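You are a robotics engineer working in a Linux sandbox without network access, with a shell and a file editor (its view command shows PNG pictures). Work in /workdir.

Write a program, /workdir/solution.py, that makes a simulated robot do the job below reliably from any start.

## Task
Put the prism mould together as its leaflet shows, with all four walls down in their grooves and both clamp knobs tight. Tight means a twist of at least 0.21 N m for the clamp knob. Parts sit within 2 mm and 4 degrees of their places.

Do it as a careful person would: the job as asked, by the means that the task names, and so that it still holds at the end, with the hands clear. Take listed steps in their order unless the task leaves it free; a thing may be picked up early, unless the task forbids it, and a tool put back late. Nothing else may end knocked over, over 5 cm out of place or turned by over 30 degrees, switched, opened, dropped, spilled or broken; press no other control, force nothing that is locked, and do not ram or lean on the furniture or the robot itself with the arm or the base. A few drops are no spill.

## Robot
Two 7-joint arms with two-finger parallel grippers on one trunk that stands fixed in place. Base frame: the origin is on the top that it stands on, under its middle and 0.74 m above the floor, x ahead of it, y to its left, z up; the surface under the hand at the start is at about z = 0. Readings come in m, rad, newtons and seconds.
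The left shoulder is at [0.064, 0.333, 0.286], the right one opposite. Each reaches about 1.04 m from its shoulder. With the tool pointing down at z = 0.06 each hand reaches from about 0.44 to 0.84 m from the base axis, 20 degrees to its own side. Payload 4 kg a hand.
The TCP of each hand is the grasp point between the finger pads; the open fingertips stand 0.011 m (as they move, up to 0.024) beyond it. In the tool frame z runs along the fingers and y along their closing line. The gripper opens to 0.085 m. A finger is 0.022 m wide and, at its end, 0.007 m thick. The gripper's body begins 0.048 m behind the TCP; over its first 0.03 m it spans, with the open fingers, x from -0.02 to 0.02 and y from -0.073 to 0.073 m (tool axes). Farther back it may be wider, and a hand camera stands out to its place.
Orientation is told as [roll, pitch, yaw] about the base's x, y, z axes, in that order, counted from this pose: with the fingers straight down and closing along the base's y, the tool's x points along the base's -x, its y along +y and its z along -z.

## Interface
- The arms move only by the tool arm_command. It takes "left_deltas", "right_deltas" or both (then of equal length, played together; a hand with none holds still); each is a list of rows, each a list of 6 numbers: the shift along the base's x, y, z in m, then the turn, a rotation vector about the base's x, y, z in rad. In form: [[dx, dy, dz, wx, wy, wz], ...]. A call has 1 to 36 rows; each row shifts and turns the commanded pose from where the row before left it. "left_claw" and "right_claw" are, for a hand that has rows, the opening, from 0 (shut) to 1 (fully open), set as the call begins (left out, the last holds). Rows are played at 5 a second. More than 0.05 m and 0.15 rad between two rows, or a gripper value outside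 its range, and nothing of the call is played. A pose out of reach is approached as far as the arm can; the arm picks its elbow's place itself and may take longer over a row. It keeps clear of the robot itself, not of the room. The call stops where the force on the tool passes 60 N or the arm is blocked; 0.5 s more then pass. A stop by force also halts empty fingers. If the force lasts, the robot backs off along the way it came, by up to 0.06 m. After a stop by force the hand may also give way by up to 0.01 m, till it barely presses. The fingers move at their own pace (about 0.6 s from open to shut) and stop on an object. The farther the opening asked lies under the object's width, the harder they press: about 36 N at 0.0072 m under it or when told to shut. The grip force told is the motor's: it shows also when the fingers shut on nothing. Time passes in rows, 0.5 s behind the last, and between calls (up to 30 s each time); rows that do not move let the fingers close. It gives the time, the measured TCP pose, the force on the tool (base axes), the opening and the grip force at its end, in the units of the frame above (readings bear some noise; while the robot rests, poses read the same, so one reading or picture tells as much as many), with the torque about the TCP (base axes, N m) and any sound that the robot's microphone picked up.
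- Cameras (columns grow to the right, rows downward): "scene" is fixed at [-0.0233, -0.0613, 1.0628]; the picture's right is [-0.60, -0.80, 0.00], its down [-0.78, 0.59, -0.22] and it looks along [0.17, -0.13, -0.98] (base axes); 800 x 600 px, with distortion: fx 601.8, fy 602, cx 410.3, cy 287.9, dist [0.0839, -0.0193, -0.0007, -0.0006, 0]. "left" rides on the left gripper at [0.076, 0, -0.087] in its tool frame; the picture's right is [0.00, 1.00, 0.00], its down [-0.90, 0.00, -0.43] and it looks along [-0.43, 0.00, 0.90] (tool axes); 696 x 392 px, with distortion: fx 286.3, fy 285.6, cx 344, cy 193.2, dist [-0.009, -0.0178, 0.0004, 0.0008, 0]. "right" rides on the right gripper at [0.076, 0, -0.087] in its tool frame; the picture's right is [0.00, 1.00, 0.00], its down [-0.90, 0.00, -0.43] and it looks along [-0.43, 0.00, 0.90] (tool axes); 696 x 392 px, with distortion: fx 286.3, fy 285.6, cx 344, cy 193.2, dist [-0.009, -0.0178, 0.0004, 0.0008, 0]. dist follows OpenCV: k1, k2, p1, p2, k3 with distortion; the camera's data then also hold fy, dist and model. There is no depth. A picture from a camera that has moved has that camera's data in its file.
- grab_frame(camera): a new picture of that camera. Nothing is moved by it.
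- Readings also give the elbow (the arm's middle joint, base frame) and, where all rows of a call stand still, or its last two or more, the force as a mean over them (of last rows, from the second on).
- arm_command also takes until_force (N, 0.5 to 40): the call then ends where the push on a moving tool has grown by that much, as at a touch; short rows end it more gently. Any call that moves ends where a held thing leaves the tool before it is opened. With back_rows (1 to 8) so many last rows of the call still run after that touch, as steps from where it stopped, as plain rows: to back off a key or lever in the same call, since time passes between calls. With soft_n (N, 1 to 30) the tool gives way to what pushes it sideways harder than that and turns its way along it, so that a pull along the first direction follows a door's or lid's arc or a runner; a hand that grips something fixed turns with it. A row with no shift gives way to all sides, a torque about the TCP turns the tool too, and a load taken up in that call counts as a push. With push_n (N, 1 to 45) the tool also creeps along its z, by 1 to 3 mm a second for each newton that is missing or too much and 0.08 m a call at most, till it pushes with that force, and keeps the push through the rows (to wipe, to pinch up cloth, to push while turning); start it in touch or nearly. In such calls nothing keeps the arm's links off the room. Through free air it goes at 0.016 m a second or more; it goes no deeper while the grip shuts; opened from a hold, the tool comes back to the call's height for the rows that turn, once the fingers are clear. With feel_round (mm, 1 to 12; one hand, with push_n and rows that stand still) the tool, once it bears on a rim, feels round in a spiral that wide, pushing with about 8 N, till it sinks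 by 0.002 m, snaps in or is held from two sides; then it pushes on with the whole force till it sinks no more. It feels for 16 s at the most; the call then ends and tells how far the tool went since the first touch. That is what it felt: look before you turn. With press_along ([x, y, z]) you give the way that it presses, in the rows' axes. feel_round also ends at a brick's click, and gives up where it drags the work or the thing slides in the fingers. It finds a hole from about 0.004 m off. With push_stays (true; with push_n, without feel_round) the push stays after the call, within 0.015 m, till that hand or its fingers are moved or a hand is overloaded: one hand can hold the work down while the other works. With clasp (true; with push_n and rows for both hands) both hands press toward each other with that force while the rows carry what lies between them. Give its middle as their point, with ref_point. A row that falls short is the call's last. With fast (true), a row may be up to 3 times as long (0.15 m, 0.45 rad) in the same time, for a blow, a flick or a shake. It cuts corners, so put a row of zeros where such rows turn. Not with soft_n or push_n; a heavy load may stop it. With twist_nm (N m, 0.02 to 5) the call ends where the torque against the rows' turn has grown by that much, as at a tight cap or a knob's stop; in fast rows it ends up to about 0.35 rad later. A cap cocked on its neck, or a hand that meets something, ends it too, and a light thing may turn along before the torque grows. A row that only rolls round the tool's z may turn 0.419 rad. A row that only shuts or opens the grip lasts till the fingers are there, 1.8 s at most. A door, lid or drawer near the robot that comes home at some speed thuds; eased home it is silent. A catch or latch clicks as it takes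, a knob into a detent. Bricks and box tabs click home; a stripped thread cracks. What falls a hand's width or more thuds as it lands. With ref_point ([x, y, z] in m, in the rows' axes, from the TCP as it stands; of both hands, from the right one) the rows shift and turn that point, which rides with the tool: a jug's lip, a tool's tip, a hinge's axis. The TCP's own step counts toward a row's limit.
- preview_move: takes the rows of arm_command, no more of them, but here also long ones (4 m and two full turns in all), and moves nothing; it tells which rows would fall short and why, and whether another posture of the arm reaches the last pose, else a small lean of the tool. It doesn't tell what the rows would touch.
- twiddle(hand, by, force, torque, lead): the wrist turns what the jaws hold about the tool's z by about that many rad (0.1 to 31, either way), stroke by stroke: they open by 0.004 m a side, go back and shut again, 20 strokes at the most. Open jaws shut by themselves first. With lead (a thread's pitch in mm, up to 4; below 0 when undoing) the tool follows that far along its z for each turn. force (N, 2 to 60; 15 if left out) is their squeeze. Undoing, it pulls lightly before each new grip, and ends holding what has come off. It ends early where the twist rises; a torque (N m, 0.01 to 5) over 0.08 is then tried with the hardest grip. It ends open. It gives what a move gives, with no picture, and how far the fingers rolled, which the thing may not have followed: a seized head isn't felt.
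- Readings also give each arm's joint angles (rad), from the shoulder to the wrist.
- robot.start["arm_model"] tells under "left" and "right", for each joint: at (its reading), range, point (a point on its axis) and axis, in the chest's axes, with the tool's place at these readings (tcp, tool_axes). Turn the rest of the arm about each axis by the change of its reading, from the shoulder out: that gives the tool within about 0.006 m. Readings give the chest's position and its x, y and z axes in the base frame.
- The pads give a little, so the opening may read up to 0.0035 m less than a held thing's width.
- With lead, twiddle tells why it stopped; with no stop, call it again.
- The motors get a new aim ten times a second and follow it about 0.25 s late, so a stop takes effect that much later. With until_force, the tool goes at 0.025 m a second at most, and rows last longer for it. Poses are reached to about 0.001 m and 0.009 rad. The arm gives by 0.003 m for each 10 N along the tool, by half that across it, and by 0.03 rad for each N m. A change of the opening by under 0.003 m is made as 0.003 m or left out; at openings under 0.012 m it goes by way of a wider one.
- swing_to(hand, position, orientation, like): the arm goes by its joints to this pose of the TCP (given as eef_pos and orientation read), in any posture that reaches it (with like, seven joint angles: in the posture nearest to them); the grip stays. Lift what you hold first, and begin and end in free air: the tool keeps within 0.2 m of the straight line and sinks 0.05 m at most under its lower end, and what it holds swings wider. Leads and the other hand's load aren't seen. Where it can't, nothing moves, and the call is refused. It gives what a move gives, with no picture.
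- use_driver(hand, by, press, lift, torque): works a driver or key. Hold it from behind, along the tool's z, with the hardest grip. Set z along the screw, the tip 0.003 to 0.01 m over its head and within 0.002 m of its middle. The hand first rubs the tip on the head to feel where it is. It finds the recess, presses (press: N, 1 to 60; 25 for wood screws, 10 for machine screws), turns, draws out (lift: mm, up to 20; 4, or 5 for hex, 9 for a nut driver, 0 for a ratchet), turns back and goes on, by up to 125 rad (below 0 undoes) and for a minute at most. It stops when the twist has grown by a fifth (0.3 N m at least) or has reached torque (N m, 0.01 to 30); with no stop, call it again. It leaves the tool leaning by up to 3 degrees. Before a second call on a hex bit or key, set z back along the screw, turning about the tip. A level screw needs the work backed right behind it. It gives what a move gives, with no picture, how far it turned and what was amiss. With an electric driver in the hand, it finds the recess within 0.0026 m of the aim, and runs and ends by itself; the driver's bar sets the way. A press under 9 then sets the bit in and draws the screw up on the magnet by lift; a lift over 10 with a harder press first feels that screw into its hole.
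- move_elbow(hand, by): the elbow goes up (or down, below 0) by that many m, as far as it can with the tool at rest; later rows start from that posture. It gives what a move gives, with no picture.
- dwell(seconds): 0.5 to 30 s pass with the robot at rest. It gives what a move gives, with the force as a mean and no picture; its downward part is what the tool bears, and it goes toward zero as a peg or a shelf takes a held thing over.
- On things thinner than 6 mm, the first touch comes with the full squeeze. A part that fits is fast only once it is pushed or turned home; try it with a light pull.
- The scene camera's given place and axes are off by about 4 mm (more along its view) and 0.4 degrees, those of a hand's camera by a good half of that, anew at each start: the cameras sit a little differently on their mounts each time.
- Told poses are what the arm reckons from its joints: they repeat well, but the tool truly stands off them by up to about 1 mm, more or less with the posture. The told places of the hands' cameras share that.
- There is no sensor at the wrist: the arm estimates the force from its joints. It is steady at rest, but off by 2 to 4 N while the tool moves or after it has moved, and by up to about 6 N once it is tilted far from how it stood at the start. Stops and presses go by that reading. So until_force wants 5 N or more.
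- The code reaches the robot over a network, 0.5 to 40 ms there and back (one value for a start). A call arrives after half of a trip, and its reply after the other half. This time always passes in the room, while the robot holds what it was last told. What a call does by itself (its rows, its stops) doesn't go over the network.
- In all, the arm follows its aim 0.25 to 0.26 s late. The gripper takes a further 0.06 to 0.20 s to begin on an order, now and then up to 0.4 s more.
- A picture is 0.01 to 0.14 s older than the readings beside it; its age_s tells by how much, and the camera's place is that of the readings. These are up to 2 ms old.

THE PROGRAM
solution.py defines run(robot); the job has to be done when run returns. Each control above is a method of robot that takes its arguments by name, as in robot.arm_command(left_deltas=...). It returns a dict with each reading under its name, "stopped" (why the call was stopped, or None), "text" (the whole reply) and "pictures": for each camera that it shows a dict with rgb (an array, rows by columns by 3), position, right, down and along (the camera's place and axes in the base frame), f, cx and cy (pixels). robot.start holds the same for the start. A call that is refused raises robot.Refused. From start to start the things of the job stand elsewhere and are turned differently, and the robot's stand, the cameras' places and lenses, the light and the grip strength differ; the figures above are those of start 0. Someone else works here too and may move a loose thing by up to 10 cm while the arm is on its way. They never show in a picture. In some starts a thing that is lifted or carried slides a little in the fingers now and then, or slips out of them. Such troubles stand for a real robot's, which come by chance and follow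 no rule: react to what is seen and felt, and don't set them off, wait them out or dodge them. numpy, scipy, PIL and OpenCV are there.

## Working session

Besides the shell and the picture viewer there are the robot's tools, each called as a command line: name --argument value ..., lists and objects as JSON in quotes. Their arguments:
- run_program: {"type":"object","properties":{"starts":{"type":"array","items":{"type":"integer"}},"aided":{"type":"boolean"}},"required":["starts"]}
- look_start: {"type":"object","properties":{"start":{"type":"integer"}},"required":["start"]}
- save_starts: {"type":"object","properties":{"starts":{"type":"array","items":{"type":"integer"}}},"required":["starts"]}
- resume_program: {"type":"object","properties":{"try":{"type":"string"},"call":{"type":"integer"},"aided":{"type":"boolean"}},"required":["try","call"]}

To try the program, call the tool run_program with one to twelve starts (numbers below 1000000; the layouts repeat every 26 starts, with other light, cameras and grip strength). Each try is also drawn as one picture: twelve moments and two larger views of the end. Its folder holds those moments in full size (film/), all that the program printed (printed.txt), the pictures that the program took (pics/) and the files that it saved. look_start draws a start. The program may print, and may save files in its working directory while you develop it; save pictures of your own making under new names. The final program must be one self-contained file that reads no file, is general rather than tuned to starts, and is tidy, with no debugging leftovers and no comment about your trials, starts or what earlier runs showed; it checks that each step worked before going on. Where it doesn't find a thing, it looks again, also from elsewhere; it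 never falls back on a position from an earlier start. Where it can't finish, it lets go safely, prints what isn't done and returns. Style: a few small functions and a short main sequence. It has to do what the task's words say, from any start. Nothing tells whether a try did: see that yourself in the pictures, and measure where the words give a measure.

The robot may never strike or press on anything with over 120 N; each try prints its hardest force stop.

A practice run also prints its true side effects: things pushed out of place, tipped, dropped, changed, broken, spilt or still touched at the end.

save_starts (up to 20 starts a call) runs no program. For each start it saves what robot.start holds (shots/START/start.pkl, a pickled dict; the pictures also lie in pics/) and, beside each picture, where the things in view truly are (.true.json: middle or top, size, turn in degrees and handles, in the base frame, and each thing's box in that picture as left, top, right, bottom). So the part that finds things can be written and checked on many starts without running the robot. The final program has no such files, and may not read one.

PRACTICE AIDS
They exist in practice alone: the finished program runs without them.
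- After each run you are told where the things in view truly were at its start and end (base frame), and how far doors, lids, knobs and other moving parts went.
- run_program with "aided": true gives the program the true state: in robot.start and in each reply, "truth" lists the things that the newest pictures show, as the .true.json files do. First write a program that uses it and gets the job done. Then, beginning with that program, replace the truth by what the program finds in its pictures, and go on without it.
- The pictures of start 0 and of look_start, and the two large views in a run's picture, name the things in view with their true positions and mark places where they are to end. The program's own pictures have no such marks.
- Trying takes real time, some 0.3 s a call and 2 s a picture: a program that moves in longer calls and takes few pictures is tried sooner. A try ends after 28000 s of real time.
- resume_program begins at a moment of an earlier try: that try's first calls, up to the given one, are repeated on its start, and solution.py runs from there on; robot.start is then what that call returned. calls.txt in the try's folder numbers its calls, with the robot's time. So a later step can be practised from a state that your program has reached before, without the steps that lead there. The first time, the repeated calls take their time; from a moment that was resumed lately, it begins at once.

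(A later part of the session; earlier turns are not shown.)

```bash
cd /workdir && cat src/e_vision.py src/f_arm.py
```

```text
# ---------------------------------------------------------------- pictures

BLEND = np.array([[1 / 3, 0.5], [1 / 3, 0.5], [1 / 3, -1]], np.float32)


def camera_pose(picture):
    axes = np.c_[picture["right"], picture["down"], picture["along"]]
    return pose(picture["position"], Rotation.from_matrix(axes).as_matrix())


class Lens:
    """A hand camera: its optics, how it truly sits on its mount and how it renders the table's colour."""

    def __init__(self, picture):
        self.focal, self.centre = np.array([picture["f"], picture["fy"]]), np.array([picture["cx"], picture["cy"]])
        self.size = np.array(picture["rgb"].shape[1::-1])
        matrix = np.c_[np.diag([*self.focal, 1])[:, :2], [*self.centre, 1]]
        self.maps = cv2.initUndistortRectifyMap(matrix, np.array(picture["dist"]), None, matrix, self.size.tolist(), cv2.CV_32FC1)
        self.grid = self.rays(np.stack(np.meshgrid(*(np.arange(1.5, n, 4) for n in self.size)), -1))
        self.mount_error, self.table_colours = np.zeros(6), []

    def rays(self, pixels):
        return unit(np.concatenate([(pixels - self.centre) / self.focal, np.ones_like(pixels[..., :1])], -1))

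    def pixels(self, points):
        return points[..., :2] / np.maximum(points[..., 2:], 1e-4) * self.focal + self.centre

    def read(self, image, pixels):
        """The image's values at these pixels; those outside it get the value of its rim."""
        pixels = np.clip(pixels + 0.5, 0, self.size - 1).astype(int)
        return image[pixels[..., 1], pixels[..., 0]]

    def unhidden(self, balls, hidden=False):
        """The part of the picture that these balls (in the camera's frame) leave free."""
        balls = balls[balls[:, 2] > balls[:, 3]]
        hidden = hidden | (self.grid @ balls[:, :3].T > np.sqrt(norm(balls[:, :3]) ** 2 - (balls[:, 3] + 0.002) ** 2)).any(-1)
        free = cv2.resize(np.uint8(~hidden), self.size.tolist(), interpolation=cv2.INTER_NEAREST) > 0
        return np.pad(free[5:-5, 5:-5], 5)


class View:
    """One picture, straightened, with its edges by direction and its materials."""

    def __init__(self, picture, lens, balls, solids):
        self.lens, self.told = lens, camera_pose(picture)
        rgb = cv2.remap(picture["rgb"], *lens.maps, cv2.INTER_CUBIC).astype(np.float32)
        self.light = cv2.GaussianBlur((rgb / 128) ** 2.2, (0, 0), 0.6)
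        self.colour = np.log(cv2.GaussianBlur(rgb, (0, 0), 1.0) + 8) @ BLEND
        ground = self.on_level(lens.grid, 0.02)
        self.free = lens.unhidden(balls, screened(self.told[:3, 3], ground, solids))
        ahead = self.colour[1::4, 1::4][self.free[1::4, 1::4] & (np.abs(ground - [0.35, -0.05, 0]) < [0.3, 0.45, 0.1]).all(-1)]
        if self.told[2, 3] > 0.3 and len(ahead) > 1000 or not lens.table_colours:
            ahead = ahead if len(ahead) > 1000 else self.colour[self.free]
            lens.table_colours.append(np.median(ahead[ahead[:, 1] > np.median(ahead[:, 1])], 0))
        self.edge_gaps = edge_distances(self.colour, self.free)

    @property
    def pose(self):
        return self.told @ pose(*np.split(self.lens.mount_error, 2))

    def lines(self):
        """The rays to both ends of each straight edge, either way round."""
        bright, yellow = cv2.split(np.uint8(np.clip(128 + [130, 300] * (self.colour - np.median(self.colour, (0, 1))), 0, 255)))
        blue = cv2.morphologyEx(255 * self.mask("blue"), cv2.MORPH_CLOSE, np.ones((9, 9)))
        found = [cv2.createLineSegmentDetector(scale=scale, quant=1.5).detect(layer)[0]
                 for layer, scale in ((bright, 0.8), (yellow, 0.8), (yellow, 0.35), (blue, 0.3))]
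        ends = np.concatenate([np.zeros((0, 1, 4))] + [lines for lines in found if lines is not None]).reshape(-1, 2, 2)
        ends = ends[(norm(ends[:, 1] - ends[:, 0]) > 18) & self.lens.read(self.free, ends.mean(1))]
        return self.lens.rays(np.vstack([ends, ends[:, ::-1]]))

    def patches(self, material, beside):
        """The rays to the middles of those patches of one material that lie nearest to another."""
        depth = cv2.GaussianBlur(cv2.distanceTransform(self.mask(material), cv2.DIST_L2, 5), (0, 0), 1.5)
        peaks = np.argwhere((depth > 1.5) & (depth == cv2.dilate(depth, np.ones((11, 11)))))
        order = (cv2.distanceTransform(1 - self.mask(beside), cv2.DIST_L2, 3)[tuple(peaks.T)] + 5) / depth[tuple(peaks.T)]
        return self.lens.rays(peaks[order.argsort()[:14], ::-1])

    def on_level(self, rays, height):
        """Where these rays of the camera meet a level plane."""
        camera = self.pose
        rays = rays @ camera[:3, :3].T
        return camera[:3, 3] + rays * ((camera[2, 3] - height) / np.maximum(-rays[..., 2], 0.05))[..., None]

    def is_material(self, colour, index):
        ranges, glare = np.array(list(MATERIALS.values()))[index], colour[..., 0] > 5.48
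        colour = colour - np.median(self.lens.table_colours, 0)
        return ((colour > ranges[..., ::2]) & (colour < ranges[..., 1::2])).all(-1) | (glare & (ranges[..., 1] > 0.55))

    def mask(self, material):
        return np.uint8(self.is_material(self.colour, list(MATERIALS).index(material)) & self.free)


def edge_distances(colour, free):
    """For each pixel and each of eight directions, the distance to the nearest edge that runs that way."""
    slopes = np.array([cv2.Sobel(colour, cv2.CV_32F, *order) for order in ((1, 0), (0, 1))]) * np.float32([125, 175])
    shading = np.array([cv2.GaussianBlur(slope, (0, 0), 4) for slope in slopes])
    crisp = np.clip(1 - (slopes * shading).sum(0) / ((slopes ** 2).sum(0) + 1e-6), 0, 1)
    slopes *= crisp * np.exp(np.minimum(colour[..., :1] - 5, 0) * 0.6)
    edges = (cv2.Canny(*np.int16(slopes[..., [0, 1, 1]]), 9, 18, L2gradient=True) > 0) & free
    doubled = ((slopes[1] - 1j * slopes[0]) ** 2).sum(-1)
    doubled = np.arctan2(*(cv2.blur(part, (3, 3)) for part in (doubled.imag, doubled.real)))
    layers = [cv2.distanceTransform(np.uint8(~(edges & (np.cos(doubled - k * np.pi / 4) > 0.72))), cv2.DIST_L2, 3) for k in range(8)]
    return np.uint8(np.minimum(np.dstack(layers) * 4, 255))


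def likeness(shape, poses, views, solids=(), slack=2.5, count=160):
    """For each pose: how well the pictures bear out its edges and its colours, and how much of it they show."""
    hits = shown = matched = tried = 0
    places, normals, materials = shape.spots[:, :3], shape.spots[:, 3:6], shape.spots[:, 6].astype(int)
    groups = materials[:, None] == np.unique(materials)
    for view in views:
        lens, local = view.lens, inverse(view.pose) @ poses
        eyes = -local[:, None, :3, 3] @ local[:, :3, :3]

        def in_sight(points):
            pixels = lens.pixels(apply(local, points))
            return pixels, lens.read(view.free, pixels) & ~screened(view.pose[:3, 3], apply(poses, points), solids)

        weight = np.clip(2.2 - 2.5 * norm(eyes - shape.middle), 0.01, 1)
        points, ways, facing = shape.outline(eyes, count)
        pixels, free = in_sight(points)
        run = lens.pixels(apply(local, points + 1e-4 * ways)) - pixels
        layer = np.round(np.arctan2(run[..., 1:], run[..., :1]) * 8 / np.pi).astype(int) % 8
        gap = np.take_along_axis(lens.read(view.edge_gaps, pixels), layer, -1)[..., 0] / 4
        share = weight * (facing & free) / (facing.sum(1, keepdims=True) + 1)
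        hits, shown = hits + (share * np.exp(-(gap / slack) ** 2)).sum(1), shown + share.sum(1)
        pixels, free = in_sight(places)
        free &= (poses[:, 2, :3] @ normals.T > (-0.1 if shape.rounded else 0.4)) & ((unit(eyes - places) * normals).sum(-1) > 0.25)
        share = weight * (free & ~screened(eyes, places, shape.solids))
        matched, tried = matched + (share * view.is_material(lens.read(view.colour, pixels), materials)) @ groups, tried + share @ groups
    return hits / (shown + 0.15), ((matched + 0.5) / (tried + 1)).min(1), shown


def guesses(shape, view, rests):
    """Poses that the picture suggests: a long edge on a straight line, or a knob's head or sleeve on a patch."""
    result = [np.zeros((0, 4, 4))]
    for rest in rests:
        if shape.rounded:
            for middle, materials in zip(apply(rest, np.outer([0.054, 0.024], Z)), itertools.permutations(("black", "brass"))):
                places = np.repeat(view.on_level(view.patches(*materials), middle[2]), 18, 0)
                result.append(level_poses(places, np.arange(len(places)) * np.pi / 9) @ pose(-middle) @ rest)
            continue
        corners = np.array(list(itertools.product(*shape.body.T)))
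        for pair in itertools.permutations(corners, 2):
            first, last = apply(rest, np.array(pair))
            if np.count_nonzero(pair[0] - pair[1]) == 1 and norm(last - first) > 0.1:
                ends = view.on_level(view.lines, np.array([first[2], last[2]]))
                run, edge = (ends[:, 1] - ends[:, 0]) @ [1, 1j, 0], (last - first) @ [1, 1j, 0]
                fits = (np.abs(run / edge) > 0.35) & (np.abs(run / edge) < 1.3)
                result.append(level_poses(ends[fits, 0], np.angle(run[fits] / edge)) @ pose(-first) @ rest)
    return np.concatenate(result)


def level_poses(places, angles):
    result = np.tile(np.eye(4), (len(places), 1, 1))
    result[:, 0, 0] = result[:, 1, 1] = np.cos(angles)
    result[:, 1, 0], result[:, 0, 1], result[:, :3, 3] = np.sin(angles), -np.sin(angles), places
    return result


def nudged(shape, frame, changes):
    """The pose shifted and turned about the thing's middle by each of these small changes."""
    changes = np.atleast_2d(changes)
    result = np.tile(frame @ pose(shape.middle), (len(changes), 1, 1))
    result[:, :3, :3] = Rotation.from_rotvec(changes[:, 3:]).as_matrix() @ frame[:3, :3]
    result[:, :3, 3] += changes[:, :3]
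    return result @ pose(-shape.middle)


def merit(shape, poses, views, solids=(), slack=2.5, count=160):
    edges, colours, _ = likeness(shape, poses, views, solids, slack, count)
    return edges * np.minimum(colours + 0.15, 1)


def climb(shape, frame, views, spread, solids):
    """A nearby pose of higher merit, by random trials in a narrowing range."""
    tries = 40 if len(views) > 2 else 200
    for scale in np.geomspace(1, 0.15, 5):
        changes = RANDOM.normal(0, 0.25 * scale * spread, (tries, 6))
        loose = np.r_[0 * Z, 0.4 * frame[:3, 2]] if shape.rounded else np.r_[spread[0] * frame[:2, 0], 0, 0 * Z]
        changes[::2] += RANDOM.normal(0, scale, (tries // 2, 1)) * loose
        tried = np.vstack([[frame], nudged(shape, frame, changes)])
        frame = tried[merit(shape, tried, views, solids, 2 + 2 * scale).argmax()]
    return frame


def edge_matches(shape, frame, view, solids, reach):
    """Edge points of the model, each with the nearest edge in the picture: its pixel, normal and weight."""
    lens, local = view.lens, inverse(view.pose) @ frame
    points, ways, shown = shape.outline(inverse(local)[:3, 3])
    points, ways = points[shown], ways[shown]
    pixels = lens.pixels(apply(local, points))
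    along = unit(lens.pixels(apply(local, points + 1e-4 * ways)) - pixels)
    across, apart = along @ [[0, 1], [-1, 0]], pixels[:, None] - pixels
    beside = np.abs((apart * across).sum(-1))
    crowded = ((beside > 0.7) & (beside < 3) & (norm(apart) < 6) & (np.abs(along @ along.T) > 0.9)).any(0)
    offsets = np.arange(-reach - 1, reach + 1.1, 0.5)
    comb = pixels[:, None] + offsets[:, None] * across[:, None]
    light = sum(cv2.remap(view.light, np.float32(comb + k * along[:, None]), None, cv2.INTER_CUBIC) for k in range(-2, 3))
    light = light / (light.mean(1, keepdims=True) + 0.5) @ BLEND * [1, 1.5]
    slope = norm(light[:, 2:] - light[:, :-2])
    before, peak, after = slope[:, :-2], slope[:, 1:-1], slope[:, 2:]
    appeal = ((peak > before) & (peak >= after) & (peak > 0.035)) * np.sqrt(peak) * np.exp(-(offsets[2:-2] / reach) ** 2)
    best = np.arange(len(points)), appeal.argmax(1)
    offset = (offsets[2:-2] + 0.25 * (before - after) / (before - 2 * peak + after - 1e-9))[best]
    good = (appeal[best] > 0) & lens.read(view.free, pixels) & ~screened(view.pose[:3, 3], apply(frame, points), solids)
    weights = np.minimum(peak[best] / 0.15, 1) * np.where(crowded, 0.2, 1)
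    return points[good], (pixels + offset[:, None] * across)[good], across[good], weights[good]


def fit(shape, frame, views, spread, solids=(), reaches=(5, 3, 2, 2), lenses=()):
    """The pose that lays the model's edges on those of the pictures; also finds the mounts of these lenses."""
    spread = np.r_[spread, [0.002, 0.002, 0.002, 0.004, 0.004, 0.004] * len(lenses)] + 1e-7
    state = np.concatenate([np.zeros(6)] + [lens.mount_error for lens in lenses])

    def adopt(values):
        for lens, error in zip(lenses, values[6:].reshape(-1, 6)):
            lens.mount_error = error
        return nudged(shape, frame, values[:6])[0]

    def misses(values):
        place = adopt(values)
        return np.concatenate([((view.lens.pixels(apply(inverse(view.pose) @ place, points)) - pixels) * across).sum(1)
                               for view, (points, pixels, across, _) in zip(views, matches)])

    for reach in reaches:
        matches = [edge_matches(shape, adopt(state), view, solids, reach) for view in views]
        miss, trust, step = misses(state), np.concatenate([match[3] for match in matches]), 0 * state
        rates = np.array([misses(state + 1e-5 * axis) - miss for axis in np.eye(len(state))]) / 1e-5
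        for _ in range(8):
            weighted = rates * trust / (1 + ((miss + step @ rates) / (0.2 * reach)) ** 2)
            step = -np.linalg.solve(weighted @ rates.T + np.diag(spread ** -2), weighted @ miss + state / spread ** 2)
        state = state + step
    return adopt(state)


def refine(shape, frame, views, spread, solids=()):
    """The pose fitted to the pictures; it leaves its neighbourhood only for a clearly better one."""
    found = np.array([fit(shape, start, views, spread / 4, solids, (4, 2, 2))
                      for start in (frame, climb(shape, frame, views, spread, solids))])
    return found[np.argmax(merit(shape, found, views, solids, 1.5, None) + [0.025, 0])]


# ---------------------------------------------------------------- one arm

ESCAPES = np.array([(0, 0, 0.075)] + [(aside * np.cos(angle), aside * np.sin(angle), up) for angle in np.arange(12) * np.pi / 6
                                      for aside, up in ((0.03, 0.075), (0.07, 0.07), (0.1, 0.03), (0.13, 0.005))])


class Setback(Exception):
    """A step did not work out and has to be taken up anew."""


class Arm:
    """One arm with its gripper and camera. `aim` is the pose that the robot was last told."""

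    def __init__(self, cell, name):
        self.cell, self.name = cell, name
        self.chain = Chain(cell.reply["arm_model"][name], cell.reply["chest position"])
        self.aim, self.opening, self.load = self.tool, OPEN, None
        picture = cell.reply["pictures"][name]
        self.lens, self.camera = Lens(picture), inverse(self.tool) @ camera_pose(picture)
        self.foot = self.chain.points[0] * [1, 1, 0]
        self.rest = np.array([-1.3 * np.sign(self.foot[1]), 0.05, 0, 1.55, 0, 1.4, 0])

    def read(self, reading):
        return np.array(self.cell.reply[f"{self.name}_{reading}"])

    @property
    def tool(self):
        return pose(self.read("eef_pos"), Rotation.from_euler("xyz", self.read("orientation")).as_matrix() @ DOWN)

    @property
    def posture(self):
        return self.read("joint angles")

    @property
    def other(self):
        return next(arm for arm in self.cell.arms if arm is not self)

    @property
    def balls(self):
        return self.load.balls if self.load else hand_balls(self.opening)

    def solids(self, posture):
        """The arm in this posture, as an obstacle for the other one."""
        places, _, tool = (part[0] for part in self.chain.forward(posture))
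        return [rod(places[1], places[3], 0.07), rod(places[3], places[5], 0.06),
                box(tool, (0, 0, -0.3), (0, 0, -0.095), 0.047), box(tool, (-0.06, -0.04, -0.17), (0.105, 0.04, -0.08)),
                box(tool, (-0.02, -0.072, -0.095), (0.02, 0.072, -0.04)), box(tool, (-0.013, -0.045, -0.04), (0.013, 0.045, 0.02))]

    def obstacles(self, *but):
        """All that the arm must keep clear of, with the other one parked."""
        return self.cell.solids(*but) + self.other.solids(self.other.rest)

    def clearance(self, postures, balls, solids, aloft=True):
        """For each posture, the least gap between the arm with these hand balls and anything else."""
        links, radii = link_balls(self.chain, postures)
        hand = apply(self.chain.forward(postures)[2], balls[..., :3])
        itself = (norm(hand[:, :, None] - links[:, None, :3]) - balls[..., 3:] - radii[:3]).min((1, 2))
        floor = ground_value(self.cell.floor, hand) if aloft else 0
        return np.min([gaps(hand, balls[..., 3], solids, floor), gaps(links, radii, solids, 0.1) - 0.01, itself], 0)

    def way_out(self, posture, balls, solids, rise=0.012):
        """The shifts that lead the hand from a posture up into the open, and the posture at their end."""
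        tool, shifts = self.chain.forward(posture)[2], [rise * Z]
        for _ in range(3):
            postures, tools = np.tile(posture, (len(ESCAPES), 1)), np.repeat(tool, len(ESCAPES), 0)
            harm = 0.03 * norm(ESCAPES[:, :2])
            for share in np.linspace(0, 1, 9):
                tools[:, :3, 3] = tool[0, :3, 3] + shifts[-1] + share * ESCAPES
                postures, exact = self.chain.follow(postures, tools)
                room = self.clearance(postures, balls, solids, False)
                harm += np.maximum(0.008 - room, 0) + (room < 0) + 0.05 * ~exact + 0.1 * np.maximum(0.04 - self.chain.margin(postures), 0)
            room = self.clearance(postures, balls, solids)
            best = np.argmin(harm + 0.2 * np.maximum(0.025 - room, 0))
            posture, shifts = postures[best], shifts + [shifts[-1] + ESCAPES[best]]
            if room[best] > 0.012:
                break
        return shifts[not shifts[1][:2].any():], posture

    def call(self, control, **arguments):
        try:
            self.cell.reply = getattr(self.cell.robot, control)(**arguments)
        except self.cell.robot.Refused as refusal:
            raise Setback(f"the {self.name} arm refused a move: {refusal}") from None
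        return self.cell.reply["stopped"]

    def swing(self, posture):
        target = self.chain.forward(posture)[2][0]
        stopped = self.call("swing_to", hand=self.name, position=target[:3, 3].tolist(), like=posture.tolist(),
                            orientation=Rotation.from_matrix(target[:3, :3] @ DOWN).as_euler("xyz").tolist())
        self.aim = self.tool if stopped else target
        if stopped:
            raise Setback(f"the {self.name} arm was stopped: {stopped}")

    def travel(self, goal):
        """Go to a posture by a way that keeps clear of everything known."""
        solids = self.cell.solids() + self.other.solids(self.other.posture)
        way = route(self.chain, self.posture, goal, lambda postures: self.clearance(postures, self.balls, solids))
        if way is None:
            raise Setback(f"no free way for the {self.name} arm")
        for posture in way:
            self.swing(posture)

    def park(self):
        if np.abs(self.posture - self.rest)[:6].max() > 0.05:
            self.travel(np.r_[self.rest[:6], np.clip(self.posture[6], -1.5, 1.5)])

    def move(self, target, step=0.02, touch=None):
        """Go straight to a pose; with `touch`, only till that force is felt. Tells whether it was."""
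        change = difference(self.aim, target)
        count = int(np.clip(np.ceil(max(norm(change[:3]) / step, norm(change[3:]) / 0.1)), 1, 36))
        rows = {f"{self.name}_deltas": [(change / count).tolist()] * count}
        stopped = self.call("arm_command", **rows, **({"until_force": touch} if touch else {}))
        way = unit(change[:3])
        self.aim = moved(target, way * (way @ (self.tool - target)[:3, 3])) if stopped else target
        astray = np.any(np.abs(difference(self.aim, self.tool)) > np.repeat([0.005, 0.04], 3))
        if astray or stopped and "as much as was asked" not in stopped:
            self.aim = self.tool
            raise Setback(f"the {self.name} arm was stopped: {stopped or 'it fell short'}")
        return bool(stopped)

    def grip(self, opening):
        self.opening = float(np.clip(opening, 0, OPEN))
        self.call("arm_command", **{f"{self.name}_deltas": [[0] * 6] * 3, f"{self.name}_claw": self.opening / OPEN})

    def enter(self, target, shifts):
        """Go to a pose backward along its way out, feeling for anything in the way."""
        for shift in [*shifts[::-1], 0 * Z]:
            if self.move(moved(target, shift), touch=10):
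                raise Setback(f"the {self.name} hand met something on its way")

    def withdraw(self):
        """Lift the hand into the open."""
        solids, start = self.cell.solids() + self.other.solids(self.other.posture), self.aim
        if self.clearance(self.posture, self.balls, solids) < 0.012:
            rise = self.load.thing.shape.depth + 0.006 if self.load and self.load.sunk else 0.012
            for shift in self.way_out(self.posture, self.balls, solids, rise)[0]:
                if self.move(moved(start, shift), touch=20):
                    raise Setback(f"the {self.name} hand is held back")
```

```bash
cd /workdir && cat src/g_cell.py src/h_plan.py
```

```text
# ---------------------------------------------------------------- what is where

LEVEL = np.array([0.01, 0.01, 0, 0, 0, 0.15])
TUMBLED = np.array([0.012, 0.012, 0.006, 0.3, 0.3, 0.6])
STANDING = np.array([0.003, 0.003, 0.0006, 0.0015, 0.0015, 0.02])
SURE = 0.45
LOW_FLOOR, HIGH_FLOOR = 0.055, 0.28
PITCH = 0.02
GROUND = np.stack(np.meshgrid(np.arange(-0.4, 1.1, PITCH), np.arange(-1.1, 1.1, PITCH), [0.0], indexing="ij"), -1)[:, :, 0]


def ground_value(layer, points):
    cell = np.clip(np.round((points - GROUND[0, 0])[..., :2] / PITCH).astype(int), 0, np.subtract(layer.shape, 1))
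    return layer[cell[..., 0], cell[..., 1]]


def laid_flat(shape, frame):
    """The nearest pose in which the thing lies on the table."""
    frame = frame @ shape.turns[((frame @ shape.turns)[:, 2, :3] @ shape.rests[:, 2, :3].T).max(1).argmax()]
    rest = shape.rests[(shape.rests[:, 2, :3] @ frame[2, :3]).argmax()]
    flat = pose(turn=np.arctan2(frame[1, 0], frame[0, 0]) * Z) @ rest
    return moved(flat, ((frame - flat) @ [*shape.middle, 1])[:3] * [1, 1, 0])


class Cell:
    """The robot and all that it has seen.

    `views` are the pictures since anything last moved; `floor` maps the height over which the hands travel.
    """

    def __init__(self, robot):
        self.robot, self.reply = robot, robot.start
        self.arms = [Arm(self, name) for name in HANDS]
        self.things, self.views, self.last_seen = [], [], None
        self.seen, self.bare = np.zeros((2, *GROUND.shape[:2]))
        self.floor = np.full(self.seen.shape, HIGH_FLOOR)
        self.body = MAST + [rod(arm.foot + low * Z, arm.foot + high * Z, radius) for arm in self.arms
                            for low, high, radius in ((0, 0.2, 0.047), (0.255, 0.286, 0.072))]
        for arm in self.arms:
            self.snap(arm, robot.start)

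    def of(self, shape):
        return [thing for thing in self.things if thing.shape is shape]

    def lacking(self, shape):
        return shape.count - len(self.of(shape))

    def solids(self, *but):
        return self.body + [solid for thing in self.things if thing not in but for solid in thing.solids]

    def screens(self, *but):
        """The main solids of the things, which may hide others."""
        return [thing.solids[0] for thing in self.things + [arm.load.thing for arm in self.arms if arm.load] if thing not in but]

    @property
    def table(self):
        """Which cells of the ground lie within the table's outline."""
        bare = cv2.morphologyEx(np.uint8(self.bare > 0.5 * self.seen + 0.03), cv2.MORPH_OPEN, np.ones((3, 3)))
        _, patches, stats, _ = cv2.connectedComponentsWithStats(bare)
        cells = np.argwhere((stats[patches, cv2.CC_STAT_AREA] > 40) & (bare > 0))
        return cv2.fillConvexPoly(0 * bare, cv2.convexHull(np.int32(cells[:, ::-1])), 1) if len(cells) else 0 * bare + 1

    def snap(self, arm, reply=None):
        if reply is None:
            arm.call("dwell", seconds=0.5)
        picture = (reply or self.robot.grab_frame(camera=arm.name))["pictures"][arm.name]
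        balls = hand_balls(arm.read("width"))
        balls[:, :3] = apply(inverse(arm.camera @ pose(*np.split(arm.lens.mount_error, 2))), balls[:, :3])
        view = View(picture, arm.lens, balls, self.body + arm.solids(arm.posture)[:2] + arm.other.solids(arm.other.posture))
        local = apply(inverse(view.pose), GROUND)
        pixels = arm.lens.pixels(local)
        view.covers = arm.lens.read(view.free, pixels) * np.clip(2.1 - 2.5 * norm(local), 0, 1) * ~screened(view.pose[:3, 3], GROUND + 0.012 * Z, self.screens())
        self.seen += view.covers
        self.bare += view.covers * view.is_material(arm.lens.read(view.colour, pixels), list(MATERIALS).index("table"))
        self.views = self.views[-15:] + [view]
        return view

    def look(self, arm, points, distance, unlike=(), but=None):
        """Bring this hand's camera to where it sees most of the points, from a new side, and take a picture."""
        arm.other.park()
        count = 400
        turns = Rotation.from_rotvec(RANDOM.normal(0, 0.35, (count, 3)) * [1, 1, 0]) * Rotation.from_euler(
            "xz", np.c_[[np.pi - 0.2] * count, RANDOM.uniform(0, 2 * np.pi, count)])
        cameras = np.tile(np.eye(4), (count, 1, 1))
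        cameras[:, :3, :3] = turns.as_matrix()
        cameras[:, :3, 3] = RANDOM.choice(points, count) - turns.apply([0, -0.2, 1]) * distance * RANDOM.uniform(0.95, 1.25, (count, 1))
        local = (points - cameras[:, None, :3, 3]) @ cameras[:, :3, :3]
        framed = (np.abs(local[..., :2] + [0, 0.22] * local[..., 2:]) < [1.1, 0.4] * local[..., 2:]).all(-1)
        gain = (framed * ~screened(cameras[:, None, :3, 3], points, self.solids(but)) * np.minimum(1.2 * distance / norm(local), 1) ** 3).mean(1)
        for view in unlike:
            change = difference(view.pose, cameras)
            gain *= np.minimum(norm(change[:, :3]) / distance + 0.2, 1) * np.minimum(0.4 * norm(change[:, 3:]) + 0.2, 1)
        postures, index = arm.chain.solve(cameras @ inverse(arm.camera), np.array([-0.5, 0, 0.5]))
        gain = gain[index] / (8 + np.abs(postures - arm.posture).max(1)) * (arm.chain.margin(postures) > 0.1)
        gain *= arm.clearance(postures, arm.balls, arm.obstacles()) > 0.03
        for best in np.argsort(-gain)[:20:5]:
            with contextlib.suppress(Setback):
                if gain[best] > 0:
                    arm.travel(postures[best])
                    return self.snap(arm)
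        return self.snap(arm)

    def scan(self, arm, centre=None, radius=2.0):
        """Look at the least seen part of the table on this arm's side, or of a patch of it."""
        need = cv2.dilate(self.table, np.ones((5, 5))) * np.exp(-2 * sum(view.covers for view in self.views))
        need = need * (norm(GROUND - arm.foot) < 0.9) * (gaps(GROUND[..., None, :], 0, self.body) > 0.01) + 1e-9
        if centre is None:
            need *= np.where(norm(GROUND - arm.foot) < norm(GROUND - arm.other.foot) + 0.1, 1, 0.3)
        else:
            need *= np.exp(-(norm(GROUND - centre) / radius) ** 4)
        points = RANDOM.choice(GROUND.reshape(-1, 3), 150, p=need.ravel() / need.sum())
        return self.look(arm, points + 0.02 * Z, min(0.15 + radius, 0.44), [] if centre is None else self.views[-2:])

    def settle(self, thing, views, fallen=False):
        """Fit a thing's pose to the pictures, and note how well they bear it out."""
        shape, screens = thing.shape, self.screens(thing)
        spread = TUMBLED if fallen or shape.rounded else LEVEL
        views = [view for view in views if likeness(shape, thing.pose[None], [view], screens)[2] > 0.02] or views
        thing.pose = refine(shape, thing.pose, views, spread, screens)
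        if fallen and not shape.rounded and thing.distance(laid_flat(shape, thing.pose)) < 0.0065:
            thing.pose = refine(shape, laid_flat(shape, thing.pose), views, LEVEL, screens)
        thing.score = merit(shape, thing.pose[None], views, screens)[0]
        return thing

    def candidates(self, shape, fallen):
        """The likeliest places of things of one kind in the fresh pictures."""
        table, screens, poses = cv2.blur(np.float32(self.table), (5, 5)), self.screens(), []
        rests = shape.rests if fallen or shape.rounded else shape.rests[:1]
        rests = [pose(height * Z) @ rest for rest in rests for height in ((0, 0.01, 0.05) if fallen else (0,))]
        for view in self.views:
            tried = guesses(shape, view, rests)
            feet = apply(tried, np.outer(shape.body[:, 0], X))
            tried = tried[(ground_value(table, feet) > 0.3).all(1) & (gaps(apply(tried, shape.core), 0, self.solids()) > 0)]
            poses += list(tried[np.argsort(-merit(shape, tried, [view], screens, 3.5, 40))[:40]])
        poses = np.reshape(poses, (-1, 4, 4))
        promise, cores = merit(shape, poses, self.views, screens, 3.5), apply(poses, shape.core)
        for _ in range(self.lacking(shape) + 5):
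            if promise.max(initial=0) > 0.12:
                best = promise.argmax()
                thing = self.settle(Thing(shape, poses[best]), self.views, fallen)
                thing.score *= 0.6 + 0.4 * ground_value(table, thing.middle)
                promise *= np.clip(norm(cores - cores[best]).mean(1) / 0.04 - 0.2, 0, 1)
                promise[gaps(cores, 0, thing.solids) < 0.003] *= np.clip(2.5 - 4 * thing.score, 0, 0.7) if shape is WALL else 0.6
                yield thing

    def detect(self, shapes, fallen=False):
        """Add the things of these kinds that the fresh pictures show and that are not known yet."""
        found = [thing for shape in shapes if self.lacking(shape) and self.views for thing in self.candidates(shape, fallen)]
        for thing in sorted(found, key=lambda thing: -thing.score):
            if thing.score > SURE and self.lacking(thing.shape) and gaps(apply(thing.pose, thing.shape.core), 0, self.solids()) > 0:
                self.things.append(thing)

    def confirm(self, thing, arm):
        """Take a picture and fit the thing to it; forget the thing if it is not there."""
        view = self.snap(arm)
        if likeness(thing.shape, thing.pose[None], [view], self.screens(thing))[2] < 0.15:
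            return
        agreeing = [old for old in self.views[:-1] if merit(thing.shape, thing.pose[None], [old], self.screens(thing)) > SURE]
        before = thing.middle
        if self.settle(thing, [view], thing.tumbled).score < 0.8 * SURE:
            self.things.remove(thing)
            self.views, self.last_seen = [view], before
            raise Setback(f"the {thing.shape.name} is not where it was")
        if norm(thing.middle - before) < 0.006:
            self.settle(thing, agreeing[-4 if thing.shape.rounded or thing.tumbled else -1:] + [view], thing.tumbled)

    def locate_base(self, views, lenses=()):
        """The base's pose as these pictures show it, free of the arm's own error in their posture."""
        base = self.of(BASE)[0]
        seen = fit(BASE, base.pose, views, STANDING, self.screens(base), (6, 3, 2, 2), lenses)
        base.pose = pose(seen[:3, 3] * [1, 1, 0], np.arctan2(seen[1, 0], seen[0, 0]) * Z)
        return seen

    def calibrate(self, arm):
        """Find how the camera sits on the hand, from pictures of the base with the wrist rolled three ways."""
        arm.other.park()
        middle = self.of(BASE)[0].middle
        leans = RANDOM.normal(0, 0.2, (60, 3)) * [1, 1, 0]
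        postures, index = arm.chain.solve([pose(middle, lean) @ pose(0.12 * Z, DOWN) for lean in leans])
        postures[:, 6] = np.copysign(2.1, arm.posture[6])
        room = arm.clearance(postures, swept(arm.balls), arm.obstacles())
        cost = 5 * norm(leans[index]) + awkwardness(arm, postures) + 200 * np.maximum(0.03 - room, 0)
        arm.travel(postures[cost.argmin()])
        views, roll = [self.snap(arm)], -np.copysign(2.1, arm.posture[6]) * arm.chain.forward(arm.posture)[1][0, 6]
        for _ in range(2):
            arm.move(moved(arm.aim, 0 * Z, roll))
            views.append(self.snap(arm))
        for _ in range(2):
            self.locate_base(views, [arm.lens])

    def survey(self):
        """Look the table over from high up, set both cameras by the base, and find the things."""
        for arm in self.arms:
            arm.move(moved(arm.aim, (HIGH_FLOOR + 0.08 - arm.aim[2, 3]) * Z), 0.04)
        for _ in range(3):
            if self.lacking(BASE) or self.lacking(LEAFLET):
                self.sweep()
                self.detect([LEAFLET, BASE])
        if self.lacking(BASE) or self.lacking(LEAFLET):
            raise Setback("the base or the leaflet was not found")
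        self.floor[cv2.dilate(self.table, np.ones((11, 11))) > 0] = LOW_FLOOR
        for arm in self.arms:
            self.calibrate(arm)
        self.detect(SHAPES)

    def sweep(self):
        for arm in self.arms[::-1]:
            for _ in range(4):
                self.scan(arm)

    def loose(self, shape):
        return [thing for thing in self.of(shape) if not thing.fitted]

    def search(self, shape):
        """Look for a missing part: around the place where one was last seen, then farther and farther off."""
        known = len(self.of(shape))
        self.detect([shape], True)
        for radius in (0.12, 0.15, 0.3, 0.3, 2, 2):
            if len(self.of(shape)) > known:
                break
            if radius < 1 and self.last_seen is not None:
                self.scan(min(self.arms, key=lambda arm: abs(norm(self.last_seen - arm.foot) - 0.5)), self.last_seen, radius)
                self.detect([shape], True)
            elif radius > 1:
                self.sweep()
                self.detect([shape], True)


# ---------------------------------------------------------------- choosing arm, grasp and destination

def awkwardness(arm, postures):
    """A cost for postures that are near a joint's end, twisted, or far from the present one."""
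    return (0.08 / (arm.chain.margin(postures) + 0.01) + 0.5 * postures[:, 2] ** 2 + 0.15 * postures[:, 4] ** 2
            + 0.15 * np.abs(postures - arm.posture).max(1))


def holds(cell, thing, frame, grasps, wanted):
    """For each arm and each wanted grasp: the cost of holding the thing so at this place, and the posture."""
    costs, chosen = np.full((2, len(grasps.tools)), np.inf), np.zeros((2, len(grasps.tools), 7))
    for side, arm in enumerate(cell.arms):
        numbers, solids = np.flatnonzero(wanted[side]), arm.obstacles(thing)
        tools = ((frame @ thing.shape.turns)[:, None] @ grasps.tools[numbers]).reshape(-1, 4, 4)
        numbers = np.resize(numbers, len(tools))[tools[:, 2, 2] < -0.3]
        postures, index = arm.chain.solve(tools[tools[:, 2, 2] < -0.3], np.linspace(-1.2, 1.2, 5))
        if not len(index):
            continue
        numbers, tools = numbers[index], arm.chain.forward(postures)[2]
        room = arm.clearance(postures, grasps.hands[numbers], solids, False)
        raised, liftable = arm.chain.follow(postures, pose((thing.shape.depth + 0.01) * Z) @ tools)
        cost = 8 * (1 + tools[:, 2, 2]) + 0.012 / np.maximum(room, 1e-6) + awkwardness(arm, postures)
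        cost[(room < 0.0012) | ~liftable | (arm.chain.margin(raised) < 0.01)] = np.inf
        order = np.argsort(-cost)
        costs[side, numbers[order]], chosen[side, numbers[order]] = cost[order], postures[order]
    return costs, chosen


def stations(cell, thing, seat):
    """Poses on the bare table in which the thing can be set down to be grasped anew, the handiest first."""
    places = GROUND[cv2.erode(np.uint8(cell.bare > 0.6 * cell.seen + 0.05), np.ones((5, 5))) > 0]
    room = gaps(places[:, None], 0, cell.solids(thing)) - thing.shape.body[1, 0]
    unhandy = np.min([np.abs(norm(places - arm.foot) - 0.55) for arm in cell.arms], 0)
    cost = norm(places - thing.middle) + norm(places - seat[:3, 3]) + 2 * unhandy + 4 * np.maximum(0.1 - room, 0)
    cost[room < 0.04] = np.inf
    for count in range(10):
        place = places[cost.argmin()]
        cost[norm(places - place) < 0.09] += 1
        yield pose(place, RANDOM.uniform(0, 2 * np.pi) * Z) @ thing.shape.rests[int(count % 3 == 2 and thing.shape.rounded)]


def best_transfer(cell, thing, seat, grasps, taking):
    """The cheapest way to bring a thing to its seat or nearer to that, given the costs of taking it.

    Gives the cost, the arm and grasp by their numbers, where to put the thing, and the posture there.
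    """
    own, takable = thing.shape.grasps, np.isfinite(taking)
    putting, postures = holds(cell, thing, seat, grasps, takable & grasps.fitting)
    options = [(taking + putting, seat, postures)]
    if options[0][0].min() > 20 and takable.any():
        fitting = holds(cell, thing, seat, own, [own.fitting] * 2)[0] + own.costs
        for station in stations(cell, thing, seat):
            putting, postures = holds(cell, thing, station, grasps, takable)
            onward = holds(cell, thing, station, own, np.isfinite(fitting))[0] + fitting
            options.append((taking + putting + 8 + min(onward.min(), 60), station, postures))
            if sum(option[0].min() < 60 for option in options) > 3:
                break
    costs, place, postures = min(options, key=lambda option: option[0].min())
    choice = np.unravel_index(costs.argmin(), costs.shape)
    return costs[choice], choice, place, postures[choice]


def best_pick(cell, part, seat):
    """The loose part of this kind that is easiest to fit: with the arm, the grasp's number and the posture."""
    options = []
    for thing in cell.loose(part):
        taking, postures = holds(cell, thing, thing.pose, part.grasps, [part.grasps.widths] * 2)
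        cost, (side, number), *_ = best_transfer(cell, thing, seat, part.grasps, taking + part.grasps.costs)
        options.append((cost + 5 * thing.failures, cell.arms[side], thing, number, postures[side, number]))
    cost, *pick = min(options, key=lambda option: option[0], default=[np.inf])
    if cost == np.inf:
        raise Setback(f"no {part.name} can be reached")
    return pick
```

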